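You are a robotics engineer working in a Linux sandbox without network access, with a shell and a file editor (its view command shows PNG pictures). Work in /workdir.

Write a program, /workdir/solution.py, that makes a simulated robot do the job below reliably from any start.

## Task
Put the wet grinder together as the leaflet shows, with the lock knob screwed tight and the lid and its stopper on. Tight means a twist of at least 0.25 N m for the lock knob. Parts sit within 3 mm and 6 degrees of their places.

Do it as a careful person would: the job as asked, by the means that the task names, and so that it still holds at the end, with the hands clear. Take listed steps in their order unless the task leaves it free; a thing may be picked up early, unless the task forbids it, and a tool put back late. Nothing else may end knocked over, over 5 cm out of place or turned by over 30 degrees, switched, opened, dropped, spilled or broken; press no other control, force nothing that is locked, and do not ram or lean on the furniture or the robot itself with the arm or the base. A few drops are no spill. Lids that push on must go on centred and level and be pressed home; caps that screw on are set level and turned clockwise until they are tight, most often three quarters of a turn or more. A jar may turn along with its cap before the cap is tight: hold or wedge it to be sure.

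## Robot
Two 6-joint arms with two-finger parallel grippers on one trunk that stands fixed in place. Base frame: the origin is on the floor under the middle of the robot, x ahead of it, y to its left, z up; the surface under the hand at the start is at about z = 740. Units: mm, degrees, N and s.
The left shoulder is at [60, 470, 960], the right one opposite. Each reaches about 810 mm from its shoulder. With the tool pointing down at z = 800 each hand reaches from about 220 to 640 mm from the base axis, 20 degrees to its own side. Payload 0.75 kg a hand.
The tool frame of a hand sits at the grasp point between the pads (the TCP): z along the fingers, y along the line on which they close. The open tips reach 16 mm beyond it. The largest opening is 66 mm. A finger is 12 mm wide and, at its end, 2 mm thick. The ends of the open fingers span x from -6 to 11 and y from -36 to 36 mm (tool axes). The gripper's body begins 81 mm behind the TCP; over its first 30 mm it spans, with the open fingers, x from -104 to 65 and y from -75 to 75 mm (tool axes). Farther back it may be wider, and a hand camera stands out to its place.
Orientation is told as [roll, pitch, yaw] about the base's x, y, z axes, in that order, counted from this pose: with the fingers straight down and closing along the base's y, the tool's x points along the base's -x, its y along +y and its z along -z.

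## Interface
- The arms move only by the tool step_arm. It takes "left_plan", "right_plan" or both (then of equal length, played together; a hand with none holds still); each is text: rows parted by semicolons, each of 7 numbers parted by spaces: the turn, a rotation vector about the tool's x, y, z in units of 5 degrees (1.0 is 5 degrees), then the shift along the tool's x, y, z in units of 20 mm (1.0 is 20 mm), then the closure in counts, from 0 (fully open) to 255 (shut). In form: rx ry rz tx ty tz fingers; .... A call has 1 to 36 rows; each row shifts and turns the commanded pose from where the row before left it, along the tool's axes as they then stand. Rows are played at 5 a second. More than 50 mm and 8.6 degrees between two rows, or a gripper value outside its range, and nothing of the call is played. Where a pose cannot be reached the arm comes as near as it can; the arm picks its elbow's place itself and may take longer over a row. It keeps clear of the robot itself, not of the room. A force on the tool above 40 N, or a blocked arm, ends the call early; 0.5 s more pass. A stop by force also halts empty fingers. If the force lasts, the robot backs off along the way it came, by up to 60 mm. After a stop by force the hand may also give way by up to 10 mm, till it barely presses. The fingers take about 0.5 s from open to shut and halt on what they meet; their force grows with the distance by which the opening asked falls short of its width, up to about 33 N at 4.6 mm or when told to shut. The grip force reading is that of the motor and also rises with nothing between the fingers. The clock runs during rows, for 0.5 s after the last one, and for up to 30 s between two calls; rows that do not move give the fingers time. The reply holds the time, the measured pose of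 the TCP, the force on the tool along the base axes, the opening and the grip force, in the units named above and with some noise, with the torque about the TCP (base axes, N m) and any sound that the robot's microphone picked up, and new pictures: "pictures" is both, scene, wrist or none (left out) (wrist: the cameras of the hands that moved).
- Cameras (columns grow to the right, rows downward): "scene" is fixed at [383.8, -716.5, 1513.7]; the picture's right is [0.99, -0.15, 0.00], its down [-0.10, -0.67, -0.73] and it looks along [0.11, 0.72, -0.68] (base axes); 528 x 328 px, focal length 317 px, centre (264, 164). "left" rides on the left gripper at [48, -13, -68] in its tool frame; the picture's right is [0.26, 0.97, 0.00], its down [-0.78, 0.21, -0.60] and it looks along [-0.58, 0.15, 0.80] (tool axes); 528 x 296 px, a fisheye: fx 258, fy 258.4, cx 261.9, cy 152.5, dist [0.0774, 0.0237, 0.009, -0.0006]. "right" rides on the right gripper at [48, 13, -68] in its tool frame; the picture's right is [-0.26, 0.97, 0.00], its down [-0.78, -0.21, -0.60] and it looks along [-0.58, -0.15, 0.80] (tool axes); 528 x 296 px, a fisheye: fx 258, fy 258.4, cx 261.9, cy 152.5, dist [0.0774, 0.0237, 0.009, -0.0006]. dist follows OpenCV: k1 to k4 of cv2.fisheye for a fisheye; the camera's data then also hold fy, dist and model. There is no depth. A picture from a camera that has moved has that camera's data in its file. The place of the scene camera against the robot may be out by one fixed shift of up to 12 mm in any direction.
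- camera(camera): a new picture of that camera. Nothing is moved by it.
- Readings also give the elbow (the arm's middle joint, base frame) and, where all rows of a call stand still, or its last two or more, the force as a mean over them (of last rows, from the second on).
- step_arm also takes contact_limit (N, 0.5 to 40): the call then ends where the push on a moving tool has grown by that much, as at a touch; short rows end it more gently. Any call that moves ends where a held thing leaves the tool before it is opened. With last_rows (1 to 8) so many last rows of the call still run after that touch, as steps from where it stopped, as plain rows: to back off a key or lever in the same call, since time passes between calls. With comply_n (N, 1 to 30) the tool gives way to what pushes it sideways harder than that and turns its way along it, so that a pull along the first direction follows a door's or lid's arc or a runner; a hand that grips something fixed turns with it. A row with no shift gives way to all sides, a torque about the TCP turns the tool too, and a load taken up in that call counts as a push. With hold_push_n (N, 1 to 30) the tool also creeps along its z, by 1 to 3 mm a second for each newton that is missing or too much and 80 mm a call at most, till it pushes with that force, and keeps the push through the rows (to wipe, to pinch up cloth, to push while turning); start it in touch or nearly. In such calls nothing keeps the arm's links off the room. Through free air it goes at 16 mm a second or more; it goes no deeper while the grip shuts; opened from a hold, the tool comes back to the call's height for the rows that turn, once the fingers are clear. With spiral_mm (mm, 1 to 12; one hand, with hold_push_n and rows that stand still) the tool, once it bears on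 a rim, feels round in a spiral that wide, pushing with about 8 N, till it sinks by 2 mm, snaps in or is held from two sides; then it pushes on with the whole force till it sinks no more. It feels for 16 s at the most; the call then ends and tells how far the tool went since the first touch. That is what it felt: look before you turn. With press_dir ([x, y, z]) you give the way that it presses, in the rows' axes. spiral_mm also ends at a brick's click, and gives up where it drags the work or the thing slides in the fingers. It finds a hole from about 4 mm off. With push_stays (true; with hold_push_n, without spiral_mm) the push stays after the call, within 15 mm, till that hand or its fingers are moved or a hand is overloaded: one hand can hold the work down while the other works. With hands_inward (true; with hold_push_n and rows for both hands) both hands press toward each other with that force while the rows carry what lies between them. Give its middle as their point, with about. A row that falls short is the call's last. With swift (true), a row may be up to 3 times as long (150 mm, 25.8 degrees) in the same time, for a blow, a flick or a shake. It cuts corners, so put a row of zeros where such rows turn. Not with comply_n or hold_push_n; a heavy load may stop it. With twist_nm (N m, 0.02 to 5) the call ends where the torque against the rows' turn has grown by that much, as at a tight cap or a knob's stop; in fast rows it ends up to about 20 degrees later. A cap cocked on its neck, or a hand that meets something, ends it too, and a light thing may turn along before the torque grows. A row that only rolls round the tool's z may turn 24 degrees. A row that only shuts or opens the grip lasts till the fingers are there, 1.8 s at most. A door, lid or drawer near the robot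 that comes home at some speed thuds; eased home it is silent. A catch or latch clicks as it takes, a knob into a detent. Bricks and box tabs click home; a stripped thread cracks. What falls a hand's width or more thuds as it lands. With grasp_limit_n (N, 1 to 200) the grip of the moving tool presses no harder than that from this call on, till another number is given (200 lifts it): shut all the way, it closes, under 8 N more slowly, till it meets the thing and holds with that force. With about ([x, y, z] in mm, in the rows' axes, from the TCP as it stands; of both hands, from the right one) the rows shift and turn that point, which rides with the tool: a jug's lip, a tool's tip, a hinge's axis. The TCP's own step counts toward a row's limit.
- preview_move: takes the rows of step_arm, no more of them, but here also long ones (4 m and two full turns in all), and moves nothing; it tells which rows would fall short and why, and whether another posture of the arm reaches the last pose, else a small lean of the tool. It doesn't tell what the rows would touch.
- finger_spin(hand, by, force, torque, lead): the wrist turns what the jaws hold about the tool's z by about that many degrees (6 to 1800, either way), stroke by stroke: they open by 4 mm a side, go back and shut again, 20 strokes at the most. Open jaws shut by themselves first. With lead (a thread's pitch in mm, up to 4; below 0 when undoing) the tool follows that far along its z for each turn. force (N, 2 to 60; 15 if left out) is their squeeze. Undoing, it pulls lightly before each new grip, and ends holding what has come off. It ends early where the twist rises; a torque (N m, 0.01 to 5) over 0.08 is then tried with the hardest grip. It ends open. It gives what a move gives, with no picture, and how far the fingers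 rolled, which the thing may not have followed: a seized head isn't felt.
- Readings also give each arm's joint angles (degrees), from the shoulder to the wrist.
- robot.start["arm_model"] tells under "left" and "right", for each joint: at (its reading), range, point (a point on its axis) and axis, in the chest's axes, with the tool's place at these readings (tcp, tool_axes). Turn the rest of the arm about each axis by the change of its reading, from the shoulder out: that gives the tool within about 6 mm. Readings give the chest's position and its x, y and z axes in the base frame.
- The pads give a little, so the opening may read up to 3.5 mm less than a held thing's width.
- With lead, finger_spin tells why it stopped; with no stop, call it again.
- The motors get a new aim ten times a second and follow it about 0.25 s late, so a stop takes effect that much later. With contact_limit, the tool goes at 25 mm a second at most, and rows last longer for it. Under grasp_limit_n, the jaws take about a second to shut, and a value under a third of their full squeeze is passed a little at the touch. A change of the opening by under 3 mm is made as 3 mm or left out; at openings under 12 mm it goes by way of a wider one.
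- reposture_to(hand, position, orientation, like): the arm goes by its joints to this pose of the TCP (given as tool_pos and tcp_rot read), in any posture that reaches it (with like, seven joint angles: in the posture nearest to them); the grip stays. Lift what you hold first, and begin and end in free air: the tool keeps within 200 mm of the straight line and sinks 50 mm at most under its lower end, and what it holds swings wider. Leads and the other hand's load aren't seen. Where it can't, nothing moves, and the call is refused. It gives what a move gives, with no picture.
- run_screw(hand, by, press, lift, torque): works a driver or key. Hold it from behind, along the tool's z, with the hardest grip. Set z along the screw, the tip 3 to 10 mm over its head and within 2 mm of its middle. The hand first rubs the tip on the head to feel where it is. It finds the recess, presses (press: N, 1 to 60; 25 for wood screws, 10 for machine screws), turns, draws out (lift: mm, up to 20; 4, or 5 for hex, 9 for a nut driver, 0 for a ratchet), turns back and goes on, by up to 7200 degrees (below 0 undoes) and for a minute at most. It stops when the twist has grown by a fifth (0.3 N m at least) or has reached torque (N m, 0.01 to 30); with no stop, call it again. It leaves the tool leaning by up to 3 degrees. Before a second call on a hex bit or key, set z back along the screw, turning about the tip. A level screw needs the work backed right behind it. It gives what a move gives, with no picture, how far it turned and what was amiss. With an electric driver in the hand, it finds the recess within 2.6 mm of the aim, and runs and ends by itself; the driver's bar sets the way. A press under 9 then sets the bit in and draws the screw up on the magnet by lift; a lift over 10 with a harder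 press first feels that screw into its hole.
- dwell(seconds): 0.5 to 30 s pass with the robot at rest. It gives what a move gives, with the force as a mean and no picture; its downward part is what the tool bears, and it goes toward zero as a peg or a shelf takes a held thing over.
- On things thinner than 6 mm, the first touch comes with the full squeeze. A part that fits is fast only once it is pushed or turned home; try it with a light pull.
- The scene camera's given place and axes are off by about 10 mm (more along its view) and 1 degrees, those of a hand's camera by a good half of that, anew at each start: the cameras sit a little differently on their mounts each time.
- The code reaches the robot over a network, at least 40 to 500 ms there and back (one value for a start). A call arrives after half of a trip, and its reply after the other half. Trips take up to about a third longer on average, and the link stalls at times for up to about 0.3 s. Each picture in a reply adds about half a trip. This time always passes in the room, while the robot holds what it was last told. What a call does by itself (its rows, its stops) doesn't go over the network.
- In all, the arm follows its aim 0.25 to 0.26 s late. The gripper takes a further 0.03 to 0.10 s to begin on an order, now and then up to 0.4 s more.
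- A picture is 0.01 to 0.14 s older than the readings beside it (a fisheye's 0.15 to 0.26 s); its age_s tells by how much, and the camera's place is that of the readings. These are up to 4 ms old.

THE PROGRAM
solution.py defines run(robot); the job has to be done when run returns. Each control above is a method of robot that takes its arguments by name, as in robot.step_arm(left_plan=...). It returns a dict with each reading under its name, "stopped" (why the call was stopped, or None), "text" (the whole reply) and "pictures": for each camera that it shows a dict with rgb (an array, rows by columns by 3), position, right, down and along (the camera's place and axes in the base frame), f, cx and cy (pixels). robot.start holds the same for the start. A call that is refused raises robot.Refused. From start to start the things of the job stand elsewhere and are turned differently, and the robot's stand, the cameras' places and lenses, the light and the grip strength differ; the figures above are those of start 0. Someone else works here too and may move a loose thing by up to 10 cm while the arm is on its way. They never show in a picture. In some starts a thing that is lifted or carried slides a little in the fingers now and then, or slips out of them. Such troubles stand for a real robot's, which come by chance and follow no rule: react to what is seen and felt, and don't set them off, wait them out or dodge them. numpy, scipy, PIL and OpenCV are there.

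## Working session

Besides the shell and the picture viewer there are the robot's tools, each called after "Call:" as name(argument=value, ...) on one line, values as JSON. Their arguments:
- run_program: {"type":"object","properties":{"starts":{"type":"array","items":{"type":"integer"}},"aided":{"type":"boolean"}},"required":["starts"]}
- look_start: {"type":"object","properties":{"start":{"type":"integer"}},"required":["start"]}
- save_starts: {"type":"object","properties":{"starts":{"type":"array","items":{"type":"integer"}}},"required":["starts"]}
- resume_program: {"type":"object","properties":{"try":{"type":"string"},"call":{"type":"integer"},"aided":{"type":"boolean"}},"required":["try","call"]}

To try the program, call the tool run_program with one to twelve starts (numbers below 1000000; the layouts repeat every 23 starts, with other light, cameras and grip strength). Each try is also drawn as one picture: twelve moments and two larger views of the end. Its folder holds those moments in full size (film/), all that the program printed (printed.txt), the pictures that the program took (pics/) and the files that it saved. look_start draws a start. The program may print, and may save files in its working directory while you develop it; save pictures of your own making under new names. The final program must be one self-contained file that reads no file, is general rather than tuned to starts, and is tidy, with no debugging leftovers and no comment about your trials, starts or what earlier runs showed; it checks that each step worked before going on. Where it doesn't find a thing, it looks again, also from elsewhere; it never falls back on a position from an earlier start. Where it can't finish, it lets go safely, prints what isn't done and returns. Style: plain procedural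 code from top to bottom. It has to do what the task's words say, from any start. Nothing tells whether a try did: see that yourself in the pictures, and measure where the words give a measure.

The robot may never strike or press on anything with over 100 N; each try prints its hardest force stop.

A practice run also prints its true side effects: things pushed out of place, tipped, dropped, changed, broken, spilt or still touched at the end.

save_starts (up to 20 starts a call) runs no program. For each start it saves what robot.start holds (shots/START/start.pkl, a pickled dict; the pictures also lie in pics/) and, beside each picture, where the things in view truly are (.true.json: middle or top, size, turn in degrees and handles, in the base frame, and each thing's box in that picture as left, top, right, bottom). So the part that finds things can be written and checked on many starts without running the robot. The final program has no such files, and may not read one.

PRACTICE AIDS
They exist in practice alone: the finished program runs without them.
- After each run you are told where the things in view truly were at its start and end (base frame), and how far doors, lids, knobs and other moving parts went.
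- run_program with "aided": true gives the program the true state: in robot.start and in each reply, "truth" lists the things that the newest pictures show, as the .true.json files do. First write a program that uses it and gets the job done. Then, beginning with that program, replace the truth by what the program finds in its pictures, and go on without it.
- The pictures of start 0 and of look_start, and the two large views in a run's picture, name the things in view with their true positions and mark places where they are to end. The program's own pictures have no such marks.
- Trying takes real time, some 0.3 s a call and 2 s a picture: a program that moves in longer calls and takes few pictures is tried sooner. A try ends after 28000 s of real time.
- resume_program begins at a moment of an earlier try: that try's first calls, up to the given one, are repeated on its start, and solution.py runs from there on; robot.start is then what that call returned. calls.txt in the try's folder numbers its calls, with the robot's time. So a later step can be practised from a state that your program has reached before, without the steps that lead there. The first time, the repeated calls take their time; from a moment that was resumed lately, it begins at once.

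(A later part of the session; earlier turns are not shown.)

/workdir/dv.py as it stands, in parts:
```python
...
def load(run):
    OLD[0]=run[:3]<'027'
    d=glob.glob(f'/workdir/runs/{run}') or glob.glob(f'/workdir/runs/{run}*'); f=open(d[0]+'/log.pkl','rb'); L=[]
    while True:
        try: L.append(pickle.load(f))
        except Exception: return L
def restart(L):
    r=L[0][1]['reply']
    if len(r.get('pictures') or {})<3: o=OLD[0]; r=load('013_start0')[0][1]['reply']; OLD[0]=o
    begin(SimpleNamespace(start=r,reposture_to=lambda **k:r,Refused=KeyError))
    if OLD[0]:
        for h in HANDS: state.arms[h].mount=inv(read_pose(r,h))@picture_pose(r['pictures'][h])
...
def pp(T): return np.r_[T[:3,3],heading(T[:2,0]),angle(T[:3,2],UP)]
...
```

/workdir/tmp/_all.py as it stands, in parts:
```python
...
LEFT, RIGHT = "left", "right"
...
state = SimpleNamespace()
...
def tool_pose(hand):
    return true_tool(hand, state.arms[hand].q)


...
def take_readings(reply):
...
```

```bash
cd /workdir; cat src/70_fitting_parts.py src/80_job.py src/dev.py
```

```text
# ---------------------------------------------------------------- putting parts in place

SEATS = {  # the parts in their order, with their poses on the base
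    "drum": shift(z=138), "holder": shift(z=167), "roller 1": shift(-59, 0, 188), "roller 2": rz(180) @ shift(-59, 0, 188),
    "wiper 1": rz(90) @ shift(18.1, 0, 155), "wiper 2": rz(270) @ shift(18.1, 0, 155), "plate": shift(z=229),
    "ring": shift(z=245), "knob": shift(z=257), "lid": shift(z=226), "stopper": shift(z=303.5),
}
STAGES = {  # what a part is lined up with, its point that goes in; over its seat: where it is clear, may catch, is to go
    "drum": ("post", (0, 0, 0), 131, (131, 90), -5), "holder": ("post", (0, 0, 45), 102, (57, 45, 16), -4),
    "roller": ("holder", (38, 0, 0), 50, (50,), 21), "wiper": ("holder", (4, 0, 22), 52, (52,), -4),
    "plate": ("post", (0, 0, 0), 40, (40,), 3), "ring": ("post", (0, 0, 0), 24, (24,), 3),
    "knob": ("post", (0, 0, 0), 12, (15,), 3), "lid": ("drum", (0, 0, 0), 55, (8,), -5),
    "stopper": ("lid", (0, 0, 0), 11, (11,), -4),
}
APPROACH = 25.0


def sharpness(view, point, radius):
    """How well a picture tells a thing's place: fully across the line of sight, along it by the thing's size."""
    way = point - view.pose[:3, 3]
    return np.eye(3) - np.outer(unit(way), unit(way)) * (1 - 0.5 * min(1, radius / norm(way)) ** 2)


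def misplacement(name, target, views):
    """How far the held part truly is from where the arm's angles put it, measured against its target."""
    part, shifts = tool_pose(LEFT) @ state.held[LEFT][1], (2.5, 2.5, 2.5, 0, 0, 0)
    weights, total, found = 0.01 * np.eye(3), np.zeros(3), 0.0
    for view in views:
        seen, share = fit(name, part, [view], shifts)
        goal, goal_share = fit(target, state.poses[target], [view], shifts)
        found = max(found, goal_share)
        if share > 0.2 and (goal_share > 0.4 or view.hand == RIGHT):
            weight = sharpness(view, part[:3, 3], shape_of(name).radius) * (1 if goal_share > 0.25 else 0.2)
            weights += weight
            total += weight @ ((seen - part) - (goal - state.poses[target]) * (goal_share > 0.25))[:3, 3]
    if found < 0.15:
        state.lost["base"] = state.poses["base"][:3, 3]
        raise Trouble("the %s is not where it was" % target)
    return np.linalg.solve(weights, total)


def watch(name, goal, azimuth):
    """Brings the right camera to where it sees the held part and its target from the side."""
    target, point, clear, _, low = STAGES[kind_of(name)]
    skin = apply(state.poses[target], shape_of(target).skin)
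    part = apply(raised(goal, clear + 8), shape_of(name).skin)
    middle = apply(raised(goal, clear), (point[0], 0, 0))
    points = np.concatenate([cloud[np.argsort(norm(cloud - middle))[:40:2]] for cloud in (skin, part)])
    things = obstacles(RIGHT) + arm_things(LEFT, joints_for(LEFT, raised(goal, low) @ inv(state.held[LEFT][1])), FULL_OPENING)
    sight = line_of_sight(bearing(RIGHT, middle) + azimuth, 0 if name == "drum" else 28)
    travel(RIGHT, viewpoint(RIGHT, points, sight, 130 + 0.8 * shape_of(name).radius, things))


def line_up(name, goal):
    """Holds the part over its place and measures with both cameras how far off it truly is."""
    target, point, clear, _, _ = STAGES[kind_of(name)]
    travel(LEFT, raised(goal, clear + APPROACH) @ inv(state.held[LEFT][1]))
    descend(LEFT, raised(goal, clear + 10) @ inv(state.held[LEFT][1]), apply(state.held[LEFT][1], point))
    views = []
    for azimuth in (40, -40):
        watch(name, goal, azimuth)
        views += pictures(RIGHT)
    views += pictures(LEFT)
    measure_grasp(LEFT, views)
    error = misplacement(name, target, views)
    print("   error", error, "views %.0f apart" % angle(*[v.pose[:3, 3] - tool_pose(LEFT)[:3, 3] for v in views[:2]]))
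    return frame(-error) @ goal


def lower_into_place(name, goal):
    """Lowers the held part; where it catches it is raised a little and tried again, feeling round for the way in."""
    _, point, _, catches, low = STAGES[kind_of(name)]
    grasp = state.held[LEFT][1]

    def tool_at(height, aside=(0, 0)):
        return shift(*aside, height) @ goal @ inv(grasp), apply(grasp, point)

    for catch in catches:
        descend(LEFT, *tool_at(catch + 5), step=5, push=6, tolerance=0.8)
        for aside in np.r_[np.zeros((2, 2)), circle(1.5, 5), circle(2.8, 7)]:
            settle(LEFT, *tool_at(catch + 3, aside), (0.45, 0.45, 2))
            miss = offset(LEFT, *tool_at(catch + 3, aside))
            short = descend(LEFT, *tool_at(max(catch - 6, low), aside), step=2, tolerance=0.4)
            print("   [%d] at %d aside %s miss %s short %.1f push %.1f" % (state.robot.n, catch, aside, miss.round(1), short, push_of(LEFT)))
            if not short or short + max(catch - 6, low) < max(catch - 3.5, 2):
                goal = shift(*aside) @ goal
                break
        else:
            raise Trouble("the %s does not go into its place" % name)
    for push in (5, 11):
        height = low + descend(LEFT, *tool_at(low), push=push, tolerance=0.8)
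        print("   [%d] on: height %.1f push %.1f" % (state.robot.n, height, push_of(LEFT)), offset(LEFT, *tool_at(0)))
        if height < max(low, 0) + (7.5 if name == "knob" else 4):
            return
    raise Trouble("the %s stays %.0f mm too high" % (name, height))


def fetch(name):
    """One step toward having a part in the left hand; what that cannot reach, the right hand brings over."""
    _, _, clear, _, low = STAGES[kind_of(name)]
    low = max(low, 0)
    goals, rise = raised(np.array(twins_of(name, state.poses["base"] @ SEATS[name])), low), clear + APPROACH - low
    handed = kind_of(name) in ("roller", "wiper")
    if RIGHT in state.held:
        if not handed:
            return put_down(RIGHT, state.transfer.goal, state.transfer.release)
        plan = state.transfer.take
    else:
        if name not in state.poses:
            find(name, look_around(state.lost[name], 200 + shape_of(name).radius))
        plan = plan_carry(LEFT, name, state.poses[name], goals, rise)
    if plan is None:
        state.transfer = (plan_handover(name, handy_grips(RIGHT, name, [state.poses[name]], HOVER, 50), goals, rise)
                          if handed else plan_relay(name, goals, rise))
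        if state.transfer is None:
            raise Trouble("no way to fetch the %s" % name)
        park(LEFT)
        return pick_up(RIGHT, name, state.transfer.give if handed else state.transfer)
    state.seat, state.release = inv(state.poses["base"]) @ raised(plan.goal, -low), plan.release
    if RIGHT in state.held:
        hand_over(name, state.transfer)
        park(RIGHT)
    else:
        park(RIGHT)
        pick_up(LEFT, name, plan)
    checkpoint(name + " held")


# ---------------------------------------------------------------- the lock knob

STROKE = 150.0
TWIST = 0.5


def roll_wrist(to, pace, **options):
    """Rolls the left wrist to an angle; lower angles are clockwise from above."""
    arm = state.arms[LEFT]
    aims = np.linspace(arm.aim, np.r_[arm.aim[:5], to], int(abs(to - arm.aim[5]) / pace) + 2)[1:]
    stopped = play({LEFT: aims}, **options)["stopped"]
    if stopped:
        anchor(LEFT)
    return stopped


def over_knob(knob):
    return pointing(knob[:3, 3] + (0, 0, 24), heading(tool_pose(LEFT)[:3, 1]) - 90, 0)


def regrip_knob():
    """Rolls the open left hand back and takes hold of the knob on the stud."""
    knob = state.poses["knob"]
    if norm(offset(LEFT, over_knob(knob), (0, 0, 0))[:3]) > 9:
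        set_grip(LEFT, OPEN)
        travel(LEFT, pointing(knob[:3, 3] + (0, 0, 44), bearing(LEFT, knob[:3, 3]), 0))
        move(LEFT, over_knob(knob), 0.3)
    if roll_wrist(STROKE, 22):
        raise Trouble("the left wrist could not roll back")
    knob, share = fit("knob", knob, pictures(LEFT), (3, 3, 2, 0.7, 0.7, 10))
    if share < 0.2:
        del state.mounted["knob"]
        lose("knob", "the knob has left the stud")
    state.poses["knob"] = knob
    settle(LEFT, over_knob(knob), tolerance=(1.2, 1.2, 1.5), tries=4)
    close_on(LEFT, "knob", grips_of("knob")[0])


def screw_down():
    """Turns the knob on the stud clockwise, stroke by stroke, till the twist stops two strokes in a row."""
    arm, seat, stops = state.arms[LEFT], state.poses["base"] @ state.mounted["knob"], 0
    park(RIGHT)
    for _ in range(14):
        if arm.grip != SHUT:
            regrip_knob()
        grasp, start = inv(tool_pose(LEFT)) @ state.poses["knob"], arm.q[5]
        height = (state.poses["knob"] - seat)[2, 3]
        if height > 5 and push_of(LEFT) < 2:
            step_toward(LEFT, raised(tool_pose(LEFT), -2), (0, 0, 0), (1.5, 1.5, 0.7))
        stops = stops + 1 if roll_wrist(-STROKE, 4 if stops else 10, twist_nm=TWIST) else 0
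        print("   [%d] knob %.1f high, turned %.0f, push %.1f torque %.2f" % (state.robot.n, height, start - arm.q[5], push_of(LEFT), arm.torque[2]))
        state.poses["knob"] = tool_pose(LEFT) @ grasp
        open_to(LEFT, 56)
        if stops > 1 and start - arm.q[5] < 25:
            move(LEFT, raised(tool_pose(LEFT), HOVER), 0.4)
            return check_seat("knob")
    raise Trouble("the knob does not get tight")


# ---------------------------------------------------------------- the job

def check_seat(name):
    """Looks whether a part sits in its place; a roller's stone shows against the drum's only if it hangs too high."""
    seat, views = state.poses["base"] @ state.mounted[name], pictures(LEFT)
    pose, share = fit(name, seat, views, (2, 2, 6, 2, 2, 30 if name == "knob" else 3))
    if share > 0.25 and (pose - seat)[2, 3] > 7:
        del state.mounted[name]
        state.poses[name] = pose
        raise Trouble("the %s sits too high" % name)
    if share < 0.12 and kind_of(name) != "roller":
        del state.mounted[name]
        lose(name, "the %s is not in its place" % name)


def put_on(name):
    """Puts the part that the left hand holds in its place."""
    goal = line_up(name, state.poses["base"] @ state.seat)
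    checkpoint(name + " lined up")
    lower_into_place(name, goal)
    if name in ("lid", "stopper"):
        press(LEFT, 23)
    state.mounted[name] = state.seat
    if name == "knob":
        state.poses[name] = tool_pose(LEFT) @ state.held.pop(LEFT)[1]
    else:
        let_go(LEFT, state.release, HOVER)
        note("base", state.poses["base"])
        check_seat(name)


def mount(name):
    for _ in range(8):
        if "base" in state.lost:
            locate_base()
        if name in state.mounted:
            return screw_down() if name == "knob" else None
        if LEFT in state.held:
            put_on(name)
        else:
            fetch(name)
    raise Trouble("the %s does not get into the left hand" % name)


def recover():
    """Brings both hands to rest, draws the empty ones back and raises what is held clear of the grinder."""
    for hand in sorted(HANDS, key=lambda hand: hand in state.held):
        steady(hand)
        hold_still(hand, 4)
        if hand in state.held:
            name, grasp = state.held[hand]
            x, y, z = (tool_pose(hand) @ grasp - state.poses["base"] @ SEATS[name])[:3, 3]
            rise = STAGES[kind_of(name)][2] + APPROACH - z if np.hypot(x, y) < 15 else 30
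            if 0 < rise and z < 200:
                glide(hand, raised(tool_pose(hand), rise), 0.3)
        else:
            open_to(hand, state.arms[hand].opening + 8)
            glide(hand, tool_pose(hand) @ shift(z=-40), 0.4)


def persist(step, *arguments):
    """Does a step, going on from wherever a trouble has left it."""
    for attempt in range(8):
        try:
            if attempt:
                recover()
            return step(*arguments)
        except (Trouble, state.robot.Refused) as trouble:
            print("Trouble: %s." % trouble)
            checkpoint("trouble %d" % state.robot.n)
    raise Trouble("too many troubles")


def work():
    try:
        if "base" not in state.poses:
            persist(take_stock)
            checkpoint("stock")
        if not state.mounted and not state.held:
            persist(bring_base_near)
            checkpoint("base")
        for name in SEATS:
            if name not in state.mounted:
                persist(mount, name)
                checkpoint(name + " on")
        for hand in HANDS:
            persist(park, hand)
        print("DONE")
    except Trouble:
        print("Not put on: %s." % ", ".join(name for name in SEATS if name not in state.mounted))
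import pickle, time, os, sys, base64, zlib, traceback
np.set_printoptions(precision=2, suppress=True, linewidth=200)
T0=time.time()
def dlog(name, **kw):
    with open('log.pkl','ab') as f: pickle.dump((name, kw), f)
def snapshot():
    return {k:v for k,v in vars(state).items() if k not in ('robot','shapes','grips')}
def pp(T): return np.r_[T[:3,3],heading(T[:2,0]),angle(T[:3,2],UP)].round(1)
class Spy:
    def __init__(s, robot): s.r=robot; s.start=robot.start; s.Refused=robot.Refused; s.n=0; s.last=robot.start; dlog('start',reply=robot.start)
    def __getattr__(s, k):
        f=getattr(s.r,k)
        def g(**kw):
            r=f(**kw); s.n+=1; s.last=r
            dlog(k, n=s.n, args=kw, reply=dict(r), aims={h:a.aim.copy() for h,a in state.arms.items() if hasattr(a,'aim')}, state=snapshot() if r.get('pictures') else None)
            if r.get('stopped'): print('   [%d] stopped: %s'%(s.n,r['stopped']))
            for l in r['text'].split('\n'):
                if 'sound' in l or 'fell short' in l or 'heard' in l: print('   [%d]'%s.n,l[:200])
            return r
        return g
def checkpoint(tag):
    dlog('checkpoint',tag=tag,n=state.robot.n,state=snapshot(),reply={}); print('== %s: call %d t %.0f cpu %.0f wall %.0f'%(tag,state.robot.n,state.robot.last.get('t',0),time.process_time(),time.time()-T0),flush=True)
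def restore(robot):
    robot=Spy(robot); state.robot,state.shapes,state.grips=robot,make_shapes(),{}
    n,s=pickle.loads(zlib.decompress(base64.b64decode(RESUME))); vars(state).update(s); robot.n=n; take_readings(robot.start); return robot
def traced(name,fmt):
    f=globals()[name]
    def g(*a,**k):
        r=f(*a,**k); t=fmt(r,*a,**k)
        if t: print('   [%d] %s %s'%(state.robot.n,name,t),flush=True)
        return r
    globals()[name]=g
def tracing():
    traced('search',lambda r,n,v:len(v)!=26 and '%s %s %.2f'%(n,pp(r[0]),r[1]))
    traced('fit',lambda r,n,p,v,s,c=None,**k: sys._getframe(2).f_code.co_name not in ('search','refine','<genexpr>','<listcomp>','find_jaws') and '%s in %s by %s: %.2f d %s'%(n,sys._getframe(2).f_code.co_name,''.join(x.hand[0] for x in v),r[1],np.r_[apply(r[0],shape_of(n).middle)-apply(p,shape_of(n).middle),untwist(r[0]@inv(p))[3:]].round(1)))
    traced('close_on',lambda r,h,n,g:'%s %s opening %.1f'%(h,n,state.arms[h].opening))
    traced('plan_drag',lambda r:'%s from %s'%(r,pp(state.poses['base'])))
    traced('draw_base',lambda r,s:'%s'%pp(state.poses['base']))
```

View /workdir/start0/pics/000_scene.png

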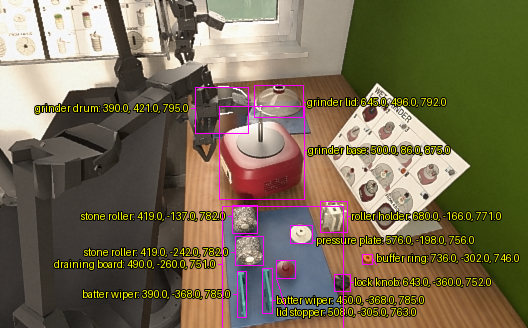

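```bash
cd /workdir; cat dv.py; cat lg.sh; cat /tmp/vw.py /tmp/tx.py /tmp/tau.py /tmp/ed.py; ls runs/027_start29 runs/027_start29/film | head -40
```

```text
"offline helpers: replay logs with the source modules"
import glob, pickle, sys, time, os
_src=''.join(open(f).read() for f in sorted(glob.glob('/workdir/src/[0-9]*.py')))
open('/workdir/tmp/_all.py','w').write(_src)
exec(compile(_src,'/workdir/tmp/_all.py','exec'))
from tools import grid
np.set_printoptions(precision=2, suppress=True, linewidth=200)
OLD=[False]
def load(run):
    OLD[0]=run[:3]<'027'
    d=glob.glob(f'/workdir/runs/{run}') or glob.glob(f'/workdir/runs/{run}*'); f=open(d[0]+'/log.pkl','rb'); L=[]
    while True:
        try: L.append(pickle.load(f))
        except Exception: return L
def restart(L):
    r=L[0][1]['reply']
    if len(r.get('pictures') or {})<3: o=OLD[0]; r=load('013_start0')[0][1]['reply']; OLD[0]=o
    begin(SimpleNamespace(start=r,reposture_to=lambda **k:r,Refused=KeyError))
    if OLD[0]:
        for h in HANDS: state.arms[h].mount=inv(read_pose(r,h))@picture_pose(r['pictures'][h])
_mv=make_view
def make_view(h,p):
    A=state.arms[h]; q=A.q
    if OLD[0]: A.q=inverse(h,picture_pose(p)@inv(A.mount),q[4]<0)
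    v=_mv(h,p); A.q=q; return v
def bgr(rgb): return np.ascontiguousarray(rgb[:,:,::-1])
def survey_views(L):
    restart(L); V=[]
    for n,k in L[1:]:
        r=k['reply']
        if 'left_tool_pos' in r: take_readings(r)
        for h,p in (r.get('pictures') or {}).items():
            if h!='scene': V.append(make_view(h,p))
    return V
def sviews(s):
    V=survey_views(load('010_start%d'%s)); E=pickle.load(open(f'/workdir/tmp/cal_{s}.pkl','rb'))
    for h in HANDS: state.arms[h].errors=E[h]; state.arms[h].stand=mounting(h,E[h])
    balance_colours(V)
    for v in V: v.pose=true_camera(v.hand,v.q)
    return V
def oldviews(run='006'):
    from tools import log
    sviews(0); V=[]
    for n,r in log(run):
        take_readings(r)
        for h,p in r['pictures'].items(): V.append(make_view(h,p))
    return V
def rect(v,o,u,w,hw,hh,k=2,gridmm=20,gamma=1):
    a,b=np.meshgrid(np.arange(-hw*k,hw*k+1)/k,-np.arange(-hh*k,hh*k+1)/k)
    X=np.array(o)+a[...,None]*np.array(u)+b[...,None]*np.array(w); uv=project(v,X).astype(np.float32)
    im=cv2.remap(bgr(v.rgb),uv,None,cv2.INTER_CUBIC)
    if gamma!=1: im=(255*(im/255.)**gamma).astype(np.uint8)
    ov=im.copy()
    for x in range(-(hw//gridmm)*gridmm,hw+1,gridmm):
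        cv2.line(ov,((x+hw)*k,0),((x+hw)*k,2*hh*k),(255,255,0),1); cv2.putText(im,str(x),((x+hw)*k+2,2*hh*k-3),0,.35,(0,255,255),1)
    for y in range(-(hh//gridmm)*gridmm,hh+1,gridmm):
        cv2.line(ov,(0,(hh-y)*k),(2*hw*k,(hh-y)*k),(255,255,0),1); cv2.putText(im,str(y),(2,(hh-y)*k-2),0,.35,(0,255,255),1)
    return cv2.addWeighted(im,.7,ov,.3,0)
import json
def truth(s):
    T={}
    for c in('scene','left','right'):
        for t in json.load(open(f'/workdir/shots/{s}/pics/000_{c}.true.json'))['things']: T.setdefault(t['name'],{})[tuple(t['centre'])]=t
    return {k:list(v.values()) for k,v in T.items()}
def draw(v,items,k=2,crop=None,hide=True,mode='dots'):
    "items: list of (name,pose)"
    im=cv2.resize(bgr(v.rgb),None,fx=k,fy=k,interpolation=cv2.INTER_CUBIC); P=[]
    for name,pose in items:
        e=visible_edges(shape_of(name),pose,v,surroundings(v,[name]) if hide else [])
        for p,o in zip(e.pixels,e.outline):
            c=((p+.5)*k-.5); cv2.circle(im,tuple((c*16).round().astype(int)),14,(255,0,255) if o else (0,255,0),-1,cv2.LINE_AA,4)
        P.append(e.pixels)
    if crop:
        P=np.concatenate(P); c=(P.min(0)+P.max(0))/2 if len(P) else project(v,items[0][1][:3,3])
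        w,h=(crop,crop) if np.isscalar(crop) else crop
        M=np.float32([[1,0,-(c[0]*k-w/2)//1],[0,1,-(c[1]*k-h/2)//1]]); im=cv2.warpAffine(im,M,(w,h))
    return im
def near_views(V,p,n=6,border=20):
    c=[(norm(v.pose[:3,3]-p),i) for i,v in enumerate(V) if in_picture(v,project(v,p),border) and not finger_mask(v,3)[tuple(project(v,p)[::-1].astype(int))]]
    return [V[i] for _,i in sorted(c)[:n]]
def pp(T): return np.r_[T[:3,3],heading(T[:2,0]),angle(T[:3,2],UP)]
STARTS=(0,1,2,3,4,5,6,8,14,15,21,23)
def climb(f,x,steps,iters=3):
    x=np.array(x,float); steps=np.array(steps,float)*np.ones(len(x)); best=f(x); print('start',best)
    for it in range(iters):
        for i in range(len(x)):
            for sg in (1,-1):
                ok=False
                while True:
                    y=x.copy(); y[i]+=sg*steps[i]; v=f(y)
                    if v>best+1e-4: best,x,ok=v,y,True
                    else: break
                if ok: break
        steps*=.5; print(it,round(best,4),x,flush=True)
    return x
def session(run,upto=None):
    "views of a run with the state at its first checkpoint (or last picture)"
    L=load(run); restart(L); V=[]; last=None
    for n,k in L[1:]:
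        if k.get('state'): last=k['state']
        if n=='checkpoint' and (upto is None or k['tag']==upto): break
    if last:
        import copy
        for h in HANDS:
            for f in('errors','stand','jaws','tint','mount'): setattr(state.arms[h],f,getattr(last['arms'][h],f))
    for n,k in L[1:]:
        r=k['reply']
        if 'left_tool_pos' in r: take_readings(r)
        for h,p in (r.get('pictures') or {}).items():
            if h!='scene':
                state.held=k['state']['held']; v=make_view(h,p); v.n=k['n']; v.poses=k['state']['poses']; V.append(v)
    state.held={}; state.poses=dict(last['poses']); state.table_edge=last.get('table_edge')
    return L,V
def sheet(ims,cols,name='tmp/a.png',scale=1):
    h=max(i.shape[0] for i in ims); w=max(i.shape[1] for i in ims)
    ims=[np.pad(i,((0,h-i.shape[0]),(0,w-i.shape[1]),(0,0))) for i in ims]; ims+=[np.zeros_like(ims[0])]*(-len(ims)%cols)
    cv2.imwrite(name,cv2.resize(np.vstack([np.hstack(ims[i:i+cols]) for i in range(0,len(ims),cols)]),None,fx=scale,fy=scale,interpolation=cv2.INTER_AREA))
def label(im,t): cv2.putText(im,str(t),(4,16),0,.5,(0,0,0),3); cv2.putText(im,str(t),(4,16),0,.5,(255,255,255),1); return im
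def at(run,tag):
    "restore the state of a checkpoint offline"
    L=load(run); restart(L)
    for n,k in L:
        if n=='checkpoint' and k['tag']==tag: vars(state).update(k['state'])
    return L
OMP_NUM_THREADS=1 python3 /tmp/lg.py "$@" | sed 's/  */ /g; s/\[ /[/g; s/-0\. /0 /g; s/ 0\. / 0 /g; s/\[0\. /[0 /g'
"vw.py RUN n1,n2.. [k]: pictures with the believed poses drawn"
exec(open('/workdir/dv.py').read())
L,V=session(sys.argv[1],'none'); ns=[int(x) for x in sys.argv[2].split(',')]; names=sys.argv[3].split(',') if len(sys.argv)>3 and sys.argv[3] else []; k=float(sys.argv[4]) if len(sys.argv)>4 else 1.5
ims=[]
for v in V:
    if v.n in ns:
        state.poses=dict(v.poses); P=dict(v.poses); P.update({n:true_tool(h,v.hands[h][0])@g for h,(n,g) in v.held.items()})
        ims.append(label(draw(v,[(n,P[n]) for n in names if n in P],k),'%d %s'%(v.n,v.hand)))
        print(v.n,v.hand,{n:pp(P[n]).round(1).tolist() for n in names if n in P})
sheet(ims,2)
exec(open('/workdir/dv.py').read())
L=load(sys.argv[1]); ns=[int(x) for x in sys.argv[2].split(',')]
for n,k in L:
    if k.get('n') in ns and 'text' in k['reply']:
        print('##',k['n'],n,{a:(v if not isinstance(v,str) else v[:150]) for a,v in k['args'].items()})
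        print('\n'.join(l for l in k['reply']['text'].split('\n') if not l.startswith(('right_','chest'))))
exec(open('/workdir/dv.py').read())
run,h,a,b=sys.argv[1],sys.argv[2],int(sys.argv[3]),int(sys.argv[4])
L,V=session(run,'none'); prev=None; tp=0
for n,k in L:
    if 'left_tool_pos' in k['reply']:
        take_readings(k['reply']); A=state.arms[h]; t=k['reply']['t']
        if a<=k.get('n',0)<=b and (h+'_plan' in k['args'] or k['args'].get('hand')==h):
            J=jacobian(h,A.q,(0,0,0)); tau=-(J[:3].T@A.force*57.3/1000+J[3:].T@A.torque)
            print(k['n'],n if n!='step_arm' else 'r%d'%(k['args'][h+'_plan'].count(';')+1),'dt %.2f'%(t-tp),'z %.1f'%tool_pose(h)[2,3],'dA',((k['aims'][h]-prev[1]) if prev else A.q).round(1)[[1,2,4]],'dq',((A.q-prev[0]) if prev else A.q).round(1)[[1,2,4]],'lag',(k['aims'][h]-A.q).round(2)[[1,2,4]],'tau',tau.round(2)[[1,2,4]],'F',A.force.round(0))
            prev=A.q.copy(),k['aims'][h]
        tp=t
def sub(f,a,b):
    f='/workdir/src/'+f; s=open(f).read(); assert s.count(a)==1,(f,s.count(a),a); open(f,'w').write(s.replace(a,b))
def redef(f,name,new):
    import re
    f='/workdir/src/'+f; s=open(f).read(); m=re.search(r'^def %s\(.*?(?=^\S|\Z)'%name,s,re.S|re.M) 
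    i=s.index('\ndef %s('%name)+1; m=re.search(r'\n\n\n(?=\S)|\n*\Z',s[i:]); open(f,'w').write(s[:i]+new.strip('\n')+s[i+m.start():])
runs/027_start29:
calls.txt
film
film.png
log.pkl
pics
printed.txt
solution.py

runs/027_start29/film:
00_0s.png
01_49s.png
02_108s.png
03_170s.png
04_264s.png
05_405s.png
06_554s.png
07_761s.png
08_938s.png
09_1155s.png
10_1352s.png
11_1635s.png
```

```bash
cd /workdir; grep -v ' fit ' runs/027_start29/printed.txt | cut -c1-170 | sed -n 1,140p
```

```text
   [37] search ring [485.8 -87.8 748.6   0.    0. ] 0.52
== stock: call 37 t 109 cpu 38 wall 227
   [49] plan_drag [-44.42  40.33  -0.  ] from [471.2  96.7 739.1  92.3   0.5]
   [58] close_on left post opening 14.8
   [69] draw_base [426.6 135.4 739.4  92.3   0.5]
   [81] plan_drag [-8.88  8.07 -0.  ] from [433.2 130.7 739.4  90.1   0.6]
== base: call 81 t 187 cpu 40 wall 333
   [97] close_on left drum opening 25.8
== drum held: call 99 t 215 cpu 40 wall 374
   error [ 1.81 -2.07 -0.71] views 42 apart
== drum lined up: call 111 t 239 cpu 43 wall 425
   [126] at 131 aside [0. 0.] miss [ 0.2 -0.1  2.3 -3.3 -1.7  0.1] short 0.0 push 0.7
   [147] at 90 aside [0. 0.] miss [ 0.6  0.5  0.8 -3.7 -2.4 -0.5] short 0.0 push 0.6
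   [159] on: height 48.1 push 5.9 [ -0.17  -0.67 -48.11  -2.95  -2.42  -0.21]
   [176] on: height 0.9 push 14.8 [-1.97  1.74 -0.93  0.31  0.4  -0.1 ]
== drum on: call 181 t 305 cpu 43 wall 571
   [197] close_on right holder opening 27.7
Trouble: no free way for the right arm.
== trouble 200: call 200 t 333 cpu 46 wall 611
Trouble: no free way for the right arm.
== trouble 210: call 210 t 346 cpu 47 wall 636
Trouble: no free way for the right arm.
== trouble 220: call 220 t 360 cpu 48 wall 661
Trouble: no free way for the right arm.
== trouble 230: call 230 t 374 cpu 49 wall 685
   [271] close_on left holder opening 27.4
== holder held: call 273 t 437 cpu 50 wall 779
   error [0.3  1.97 0.87] views 69 apart
== holder lined up: call 284 t 461 cpu 53 wall 826
   [304] at 57 aside [0. 0.] miss [-0.1  0.1 -0.4  0.1 -1.4  0. ] short 0.0 push -0.7
   [311] at 45 aside [0. 0.] miss [-0.2 -0.1 -1.2 -0.2 -1.5  0.3] short 0.0 push -3.5
   [333] at 16 aside [0. 0.] miss [-0.8 -0.4 -1.   0.9 -1.8  0.2] short 0.0 push 0.9
   [342] on: height -1.1 push 4.1 [-1.37 -1.28  1.08  0.44 -0.57  0.3 ]
== holder on: call 347 t 521 cpu 53 wall 952
   [362] close_on right roller 1 opening 49.8
   [376] close_on left roller 1 opening 49.8
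== roller 1 held: call 384 t 579 cpu 55 wall 1048
   error [-0.2  -0.22  0.5 ] views 70 apart
== roller 1 lined up: call 396 t 606 cpu 57 wall 1100
   [404] at 50 aside [0. 0.] miss [-0.1  0.2 -0.8 -0.4 -0.6  0.2] short 0.0 push 0.3
   [411] on: height 21.0 push -1.8 [  0.44  -0.14 -21.62  -0.53  -0.71  -0.12]
== roller 1 on: call 416 t 627 cpu 58 wall 1144
   [435] close_on left roller 2 opening 49.8
== roller 2 held: call 437 t 657 cpu 58 wall 1180
   [439] stopped: stopped in row 4 (left hand): the force on the tool passed its limit at 40 N (the readings are from after the stop); the commanded pose is now the measu
Trouble: the left arm was stopped on its way.
== trouble 440: call 440 t 662 cpu 59 wall 1190
   [451] stopped: stopped in row 4 (left hand): the force on the tool passed its limit at 40 N (the readings are from after the stop); the commanded pose is now the measu
Trouble: the left arm was stopped on its way.
== trouble 452: call 452 t 681 cpu 63 wall 1224
   error [-0.43 -0.36 -1.54] views 43 apart
== roller 2 lined up: call 473 t 720 cpu 67 wall 1293
   [486] at 50 aside [0. 0.] miss [-0.2  0.3 -0.4 -0.2 -0.4  0.1] short 0.0 push 0.0
   [493] on: height 21.0 push -0.6 [ -1.3   -0.79 -20.21   0.1   -0.47  -0.25]
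== roller 2 on: call 498 t 745 cpu 67 wall 1358
   [513] close_on right wiper 1 opening 3.8
   [531] close_on left wiper 1 opening 3.8
== wiper 1 held: call 539 t 809 cpu 69 wall 1459
   error [ 0.24  0.83 -2.61] views 70 apart
== wiper 1 lined up: call 553 t 834 cpu 72 wall 1506
   [565] at 52 aside [0. 0.] miss [ 0.1  0.3 -0.2 -1.1  0.3 -0.2] short 0.0 push -1.8
   [583] on: height -1.2 push 6.8 [ 0.7   0.26  1.22 -0.7   0.3  -0.07]
== wiper 1 on: call 588 t 869 cpu 72 wall 1585
   [603] close_on right wiper 2 opening 3.8
   [625] close_on left wiper 2 opening 3.8
== wiper 2 held: call 633 t 938 cpu 73 wall 1697
   error [-0.33  0.52 -1.85] views 50 apart
== wiper 2 lined up: call 646 t 967 cpu 77 wall 1751
   [656] at 52 aside [0. 0.] miss [-0.3  0.2  0.6 -0.6 -1.1 -0.3] short 0.0 push -5.6
   [674] on: height -0.3 push 7.5 [-0.67  0.67  0.32  0.07 -0.16  0.35]
== wiper 2 on: call 679 t 1000 cpu 77 wall 1817
   [694] close_on right plate opening 26.6
   [725] close_on left plate opening 26.6
== plate held: call 727 t 1074 cpu 79 wall 1929
   error [ 1.25 -0.4  -1.57] views 85 apart
== plate lined up: call 739 t 1099 cpu 81 wall 1979
   [748] at 40 aside [0. 0.] miss [ 0.2  0.1 -1.3 -0.1 -1.7 -0. ] short 0.0 push 0.1
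   [761] on: height 3.0 push 1.1 [-0.31  0.14 -2.9   0.39 -0.85  0.14]
== plate on: call 766 t 1126 cpu 82 wall 2052
   [781] close_on right ring opening 22.8
   [812] close_on left ring opening 22.4
== ring held: call 814 t 1203 cpu 83 wall 2171
   error [ 1.1  -1.5   1.06] views 28 apart
== ring lined up: call 827 t 1224 cpu 86 wall 2216
   [841] at 24 aside [0. 0.] miss [-0.1  0.2 -1.1  0.5 -1.6 -0.1] short 0.0 push 0.2
   [847] on: height 3.0 push 0.1 [-0.39  0.12 -4.04 -0.23 -0.66 -0.01]
== ring on: call 852 t 1251 cpu 86 wall 2281
   [866] close_on right knob opening 36.9
Trouble: the left hand did not get hold of the knob.
== trouble 905: call 905 t 1329 cpu 88 wall 2387
Trouble: the left hand did not get hold of the knob.
== trouble 948: call 948 t 1376 cpu 88 wall 2439
Trouble: the left hand did not get hold of the knob.
== trouble 986: call 986 t 1420 cpu 89 wall 2486
Trouble: the left hand did not get hold of the knob.
== trouble 1024: call 1024 t 1462 cpu 89 wall 2535
Trouble: the left hand did not get hold of the knob.
== trouble 1062: call 1062 t 1506 cpu 89 wall 2584
Trouble: the left hand did not get hold of the knob.
== trouble 1100: call 1100 t 1548 cpu 90 wall 2636
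Trouble: the left hand did not get hold of the knob.
== trouble 1138: call 1138 t 1591 cpu 90 wall 2685
Trouble: the left hand did not get hold of the knob.
== trouble 1176: call 1176 t 1635 cpu 91 wall 2735
Not put on: knob, lid, stopper.
```

```bash
cd /workdir; cat > /tmp/a.py <<'E'
exec(open('/workdir/dv.py').read())
L=load('027_start29'); restart(L)
for n,k in L:
    if k.get('state') and k.get('n',0)<=439: vars(state).update(k['state'])
    if 'left_tool_pos' in k['reply'] and 433<=k.get('n',0)<=465 and n!='checkpoint':
        take_readings(k['reply']); A=state.arms[LEFT]
        print(k['n'],n,len(k['args'].get('left_plan','').split(';')),tool_pose(LEFT)[:3,3].round(0),A.q.round(0),A.force.round(0),A.opening,(k['reply']['stopped'] or '')[:30])
for n,p in state.poses.items(): print(n,pp(p))
E
OMP_NUM_THREADS=1 python3 /tmp/a.py; python3 /tmp/tx.py 027_start29 438,439,451 | cut -c1-400
```

```text
433 step_arm 1 [293. -89. 804.] [ 77.  69.  26. -30.  84.  96.] [ 0.  2. -4.] 65.7 
434 step_arm 3 [291. -92. 812.] [ 77.  69.  24. -29.  86.  95.] [-3. 10. -3.] 49.8 
435 step_arm 4 [291. -92. 812.] [ 77.  70.  24. -29.  86.  95.] [-1.  6. -3.] 49.8 
436 step_arm 8 [291. -92. 867.] [ 77.  70.  12. -29.  95.  90.] [-1.  2. -1.] 49.8 
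437 step_arm 2 [292. -93. 869.] [ 77.  70.  11. -29.  95.  90.] [-0.  0. -1.] 49.8 
438 reposture_to 1 [292. -93. 870.] [ 77.  69.  14. -29.  94.  91.] [-0. -1. -5.] 49.8 
439 step_arm 25 [300. -78. 855.] [ 76.  67.  20. -28.  93.  88.] [-3.  9. -4.] 49.8 stopped in row 4 (left hand): 
440 step_arm 3 [297. -81. 860.] [ 76.  66.  22. -29.  92.  89.] [  0.  -2. -10.] 49.8 
441 reposture_to 1 [297. -82. 863.] [ 76.  66.  21. -29.  92.  89.] [ 0.  2. -8.] 49.8 
442 step_arm 1 [297. -82. 864.] [ 76.  65.  22. -29.  92.  89.] [ 0.  1. -8.] 49.8 
443 step_arm 1 [297. -82. 865.] [ 76.  66.  21. -29.  92.  89.] [ 0.  2. -8.] 49.8 
444 step_arm 1 [297. -83. 865.] [ 76.  66.  21. -29.  92.  89.] [ 1.  0. -9.] 49.8 
445 reposture_to 1 [297. -83. 866.] [ 76.  65.  22. -29.  92.  89.] [-1.  0. -8.] 49.8 
446 step_arm 1 [298. -83. 866.] [ 76.  65.  22. -29.  92.  89.] [-0. -2. -8.] 49.8 
447 reposture_to 1 [298. -83. 863.] [ 76.  66.  22. -29.  92.  89.] [  3. -14.  -7.] 49.8 
448 step_arm 4 [298. -82. 861.] [ 76.  66.  22. -29.  91.  89.] [  4. -16.  -7.] 49.8 
449 step_arm 6 [298. -79. 876.] [ 76.  67.  17. -29.  96.  87.] [-0.  2. -7.] 49.8 
450 reposture_to 1 [298. -78. 866.] [ 76.  67.  18. -29.  95.  87.] [  4. -16.  -8.] 49.8 
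451 step_arm 24 [297. -65. 859.] [ 75.  65.  23. -25.  96.  85.] [-3. 11. -6.] 49.8 stopped in row 4 (left hand): 
452 step_arm 3 [299. -70. 874.] [ 75.  64.  22. -26.  95.  86.] [  6. -20.  -8.] 49.8 
453 reposture_to 1 [298. -70. 873.] [ 75.  64.  22. -26.  95.  86.] [  6. -21.  -7.] 49.8 
454 step_arm 1 [298. -69. 874.] [ 75.  64.  22. -26.  95.  86.] [ 0.  3. -8.] 49.8 
455 step_arm 1 [298. -69. 874.] [ 75.  64.  22. -26.  95.  86.] [ 0.  2. -9.] 49.8 
456 step_arm 1 [298. -69. 875.] [ 75.  64.  23. -26.  95.  86.] [ 0.  1. -8.] 49.8 
457 reposture_to 1 [298. -69. 875.] [ 75.  64.  23. -26.  95.  86.] [ 0.  2. -8.] 49.8 
458 step_arm 1 [298. -69. 876.] [ 75.  64.  22. -26.  95.  86.] [ 2. -5. -7.] 49.8 
459 reposture_to 1 [298. -68. 867.] [ 75.  64.  24. -26.  94.  86.] [  6. -21.  -7.] 49.8 
460 step_arm 4 [298. -68. 867.] [ 75.  64.  24. -26.  94.  86.] [ 2. -8. -7.] 49.8 
461 step_arm 7 [298. -66. 892.] [ 75.  65.  18. -27.  99.  83.] [-3. 11. -5.] 49.8 
462 reposture_to 1 [298. -68. 899.] [ 75.  65.  15. -27. 101.  83.] [-0. -2. -5.] 49.8 
463 step_arm 21 [ 426.  189. 1040.] [ 45.   9.  84. -18.  70.  51.] [ 0. -0. -1.] 49.8 
464 step_arm 1 [ 427.  188. 1034.] [ 45.  10.  85. -17.  70.  51.] [-3.  3. -5.] 49.8 
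465 step_arm 1 [ 427.  188. 1030.] [ 45.  10.  85. -17.  69.  51.] [ 2. -0. -1.] 49.8 
board [ 435.67 -255.2   738.82   12.23    0.38]
mat [454.17 396.23 739.67   0.52   0.29]
leaflet [733.62  66.84 744.2    7.02   0.3 ]
leaflet 2 [ 758.05 -131.66  744.57    7.02    0.3 ]
leaflet 3 [709.18 265.35 743.82   7.02   0.3 ]
base [433.18 130.66 739.38  90.14   0.59]
post [433.18 130.66 739.38  90.14   0.59]
lid [625.1  465.29 747.25  -0.08   4.39]
wiper 1 [ 411.71 -331.72  747.86  -77.68    0.13]
wiper 2 [ 352.86 -344.48  748.12  -77.7     0.24]
plate [ 514.7  -218.41  748.56    0.      0.15]
stopper [ 463.16 -295.71  748.08   -0.      0.14]
knob [ 556.87 -335.89  747.73   -4.33    0.01]
ring [485.81 -87.76 748.62   0.     0.04]
drum [433.74 129.36 877.38  30.15   0.59]
holder [433.86 129.09 906.38  90.14   0.59]
roller 1 [434.09  69.89 926.82  90.14   0.59]
## 438 reposture_to {'hand': 'left', 'position': [292.10922856368785, -103.7420596104869, 902.5801822665535], 'orientation': [-7.781539040551, -29.491770122539556, 19.166645601990613]}
t: 658.0
left_tool_pos: [288.9, -99.6, 874.5]
left_tcp_rot: [-4.2, -29.1, 17.3]
left_ft_force: [-0.4, -0.7, -4.6]
left_wrist_torque: [-0.09, 0.0, 0.0]
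left_opening: 49.8
left_grip_force: 27.1
left_joint angles: [77.3, 68.4, 0.0, 15.2, -29.3, 93.6, 90.8]
left_elbow: [126.2, 177.0, 1015.1]
## 439 step_arm {'left_plan': '0.08278 0.10409 0.04602 -0.81360 0.01988 -0.71213 255; 0.04317 0.09702 0.20898 -0.82831 0.10011 -0.63581 255; 0.05424 0.10287 0.23401 -0.90062 0.18277'}
t: 660.8
left_tool_pos: [297.1, -85.4, 859.3]
left_tcp_rot: [1.1, -28.1, 13.6]
left_ft_force: [-2.7, 9.4, -3.6]
left_wrist_torque: [0.07, 0.06, -0.08]
left_opening: 49.8
left_grip_force: 27.4
left_joint angles: [75.8, 67.2, 0.0, 20.0, -28.1, 93.2, 88.1]
left_elbow: [132.9, 179.0, 1020.9]
left joints allow a turn about the tool's z of: [260.0, -80.0]
stops so far: 1, the hardest at 40 N
stopped in row 4 (left hand): the force on the tool passed its limit at 40 N (the readings are from after the stop); the commanded pose is now the measured one
## 451 step_arm {'left_plan': '0.03190 0.23049 0.03143 -0.37249 0.12199 -0.40121 255; 0.13887 0.35995 -0.06462 -0.50683 0.17291 -0.90812 255; 0.16352 0.39369 -0.06254 -0.51530 0.234'}
t: 679.8
left_tool_pos: [294.4, -72.0, 862.7]
left_tcp_rot: [5.4, -25.0, 11.0]
left_ft_force: [-2.6, 10.8, -6.0]
left_wrist_torque: [0.0, 0.14, -0.1]
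left_opening: 49.8
left_grip_force: 26.7
left_joint angles: [74.9, 64.9, 0.0, 23.2, -25.3, 95.3, 85.5]
left_elbow: [136.9, 183.0, 1032.9]
left joints allow a turn about the tool's z of: [260.0, -90.0]
stops so far: 2, the hardest at 40 N
stopped in row 4 (left hand): the force on the tool passed its limit at 40 N (the readings are from after the stop); the commanded pose is now the measured one
```

View /workdir/runs/027_start29/film.png

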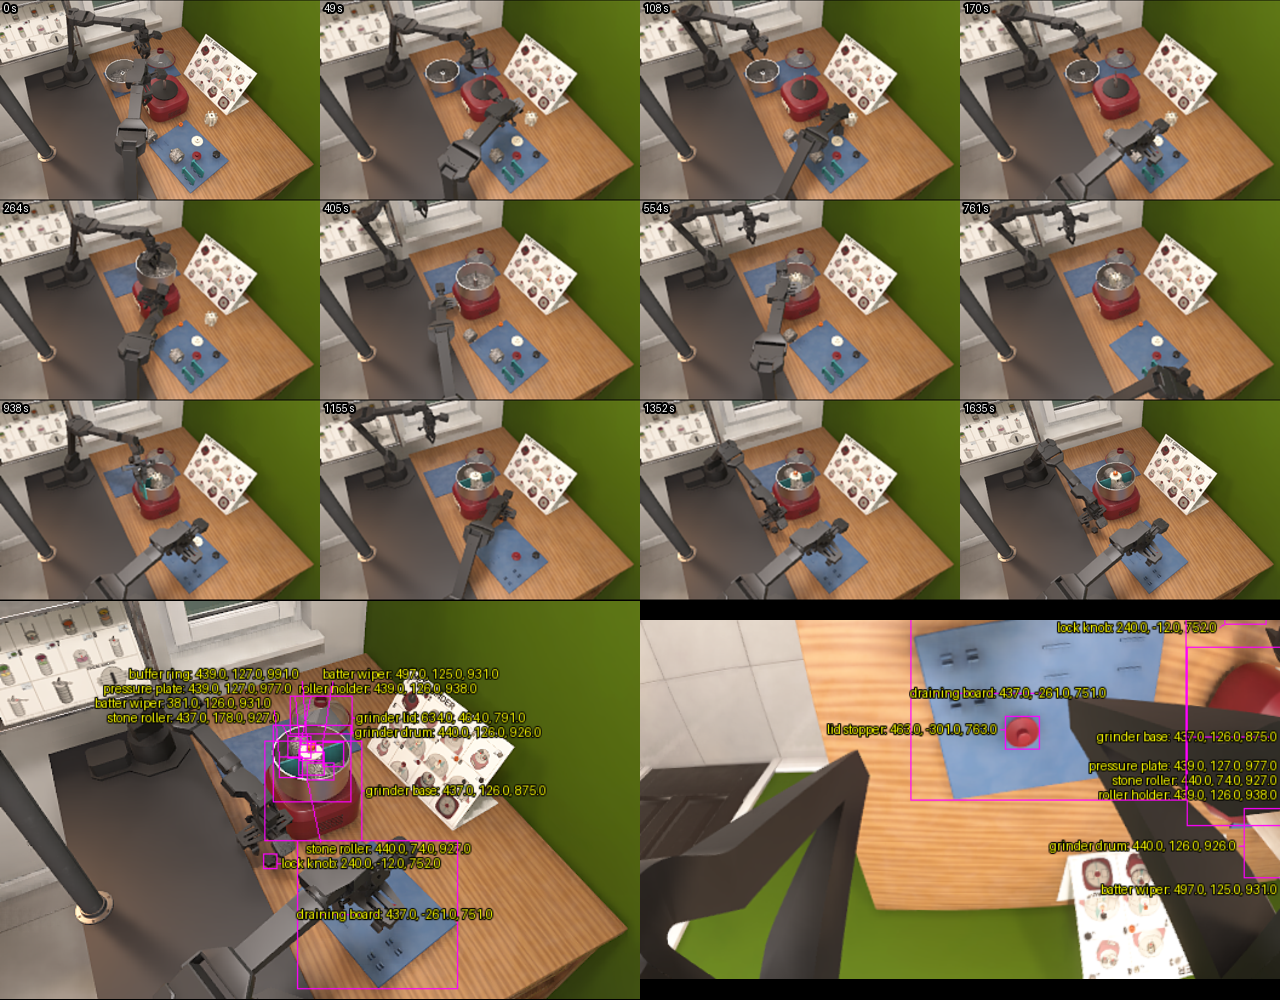

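```bash
cd /workdir; cat > /tmp/q.py <<'E'
exec(open('/workdir/dv.py').read())
run,h,a,b=sys.argv[1],sys.argv[2],int(sys.argv[3]),int(sys.argv[4])
L=load(run); restart(L)
for n,k in L:
    if k.get('state') and k.get('n',0)<=b: vars(state).update(k['state'])
    if 'left_tool_pos' in k['reply'] and a<=k.get('n',0)<=b and n!='checkpoint' and (h+'_plan' in k['args'] or k['args'].get('hand')==h):
        take_readings(k['reply']); A=state.arms[h]
        print(k['n'],n[:4],len(k['args'].get(h+'_plan','').split(';')),tool_pose(h)[:3,3].round(1),A.q.round(0),'lag',(k['aims'][h]-A.q).round(1),A.force.round(0),A.opening,(k['reply']['stopped'] or '')[:60])
E
OMP_NUM_THREADS=1 python3 /tmp/q.py 027_start29 left 878 905 | sed 's/  */ /g'; python3 /tmp/tx.py 027_start29 895 | cut -c1-300
```

```text
882 step 3 [ 299.1 400.9 1080.8] [ 15. -24. 110. 1. 87. 1.] lag [ 0. -0.5 -0.4 -0.1 -0.2 0.2] [ 0. -0. -0.] 65.4 
883 repo 1 [ 298.8 401.1 1080.9] [ 15. -24. 110. 1. 88. 1.] lag [ 0. -0.5 -0.6 0. -0.2 0. ] [-0. 0. -3.] 65.4 
884 step 19 [236. -7.1 814.2] [70. 40. 76. 1. 61. -9.] lag [ 0.4 -0. -1.6 0.2 0.6 -0. ] [-3. 9. 1.] 65.4 
885 step 2 [235.9 -7.2 814. ] [70. 40. 76. 1. 61. -9.] lag [ 0.4 -0.1 -1.6 0.2 0.6 -0. ] [-4. 9. 1.] 65.4 
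886 step 3 [236.1 -9.9 798.3] [70. 42. 76. 2. 59. -9.] lag [ 0.4 1.2 -0.8 -0.1 -1.3 0.6] [ 0. -0. 2.] 62.3 
887 step 2 [235.7 -9.8 798. ] [70. 42. 76. 2. 59. -9.] lag [ 0.4 1.1 -0.8 -0.1 -1.4 0.6] [-0. 2. 3.] 62.3 
888 step 1 [235.7 -9.9 795. ] [70. 42. 76. 2. 59. -9.] lag [-0. 1.2 -0.8 -0.1 -1.3 0.7] [ 1. -1. 3.] 62.3 
889 step 1 [235.8 -9.7 794.4] [70. 42. 76. 2. 59. -9.] lag [ 0. 1.3 -0.9 -0.1 -1.4 0.8] [-0. 1. 3.] 62.3 
890 step 1 [235.8 -9.6 794.2] [70. 42. 76. 2. 59. -9.] lag [-0. 1.2 -0.8 -0.1 -1.6 0.8] [-0. 0. 3.] 62.3 
891 step 1 [234.8 -8.4 792.7] [70. 42. 76. 2. 59. -8.] lag [ 0. 0.7 -0.8 -0.1 -1.4 0.6] [-1. 0. 1.] 62.3 
892 step 1 [234.8 -9.3 792.2] [70. 42. 76. 2. 59. -9.] lag [-0. 0.8 -0.9 -0.1 -1. 0.6] [ 2. -5. 1.] 62.3 
893 step 1 [234.9 -9.3 792.1] [70. 42. 76. 2. 59. -9.] lag [ 0. 0.8 -0.9 -0.2 -1.2 0.6] [-0. -1. 1.] 62.3 
894 step 1 [234.8 -8.9 792. ] [70. 42. 76. 2. 59. -9.] lag [-0. 0.8 -0.9 -0.3 -1.3 0.5] [-0. 2. 1.] 62.3 
895 step 1 [234.7 -8.2 792.1] [70. 42. 76. 2. 59. -8.] lag [ 0. 0.8 -0.9 -0.4 -1.5 0.5] [-3. 7. 1.] 62.3 
896 step 1 [234.8 -8.3 792.1] [70. 42. 76. 2. 59. -8.] lag [ 0. 0.8 -0.9 -0.4 -1.5 0.5] [-2. 4. 1.] 62.3 
897 step 1 [236.3 -9.5 786.1] [70. 43. 76. 2. 58. -8.] lag [ 0. 1.7 0.4 -0.1 -2.9 0.4] [ 1. -2. 3.] 62.3 
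898 step 1 [236.3 -9.4 785.8] [70. 43. 76. 2. 58. -8.] lag [ 0. 2. 0.8 0.3 -2.8 -0.4] [ 0. -2. 3.] 62.3 
899 step 1 [236.2 -9.2 785.6] [70. 43. 77. 2. 58. -8.] lag [-0. 2. 0.9 0.5 -2.7 -0.5] [ 1. -2. 2.] 62.3 
900 step 1 [236.3 -8.8 785.4] [70. 43. 77. 2. 58. -8.] lag [ 0. 2. 0.9 0.8 -2.9 -0.6] [ 0. -1. 2.] 62.3 
901 step 3 [236.3 -8.5 785. ] [70. 43. 77. 2. 58. -8.] lag [ 0. 2. 0.8 0.8 -2.8 -0.6] [ 0. -0. 2.] 0.0 
902 step 4 [236.1 -8.3 784.7] [70. 43. 77. 2. 58. -8.] lag [ 0. 1.9 0.9 0.8 -2.8 -0.7] [0. 0. 2.] 0.0 
903 step 3 [237.9 -7.3 799.3] [70. 42. 76. 1. 61. -8.] lag [ 0. -0. 0.4 0.6 -2.7 -0.4] [-0. 1. -4.] 0.0 
904 step 3 [239.4 -8.1 801.4] [70. 42. 76. 1. 60. -8.] lag [ 0.1 0.2 0.4 0.9 -2.5 -0.7] [ 1. -4. -4.] 52.4 
905 repo 1 [239. -7.6 801.4] [70. 42. 76. 1. 61. -8.] lag [-0. -1.2 -0.6 -0. -0.2 0.1] [-2. 5. -0.] 52.4 
## 895 step_arm {'left_plan': '-0.01325 0.00066 0.00845 0.00056 0.01145 -0.00155 14'}
t: 1317.2
left_tool_pos: [233.5, -16.6, 797.1]
left_tcp_rot: [-1.3, -2.3, -77.3]
left_ft_force: [-3.2, 7.2, 0.8]
left_wrist_torque: [-0.09, -0.01, -0.07]
left_opening: 62.3
left_grip_force: 0.1
left_joint angles: [69.8, 42.4, 0.0, 76.4, 1.9, 59.1, -8.5]
left_elbow: [144.8, 239.2, 1141.0]
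left joints allow a turn about the tool's z of: [160.0, -180.0]
stops so far: 2, the hardest at 40 N
```

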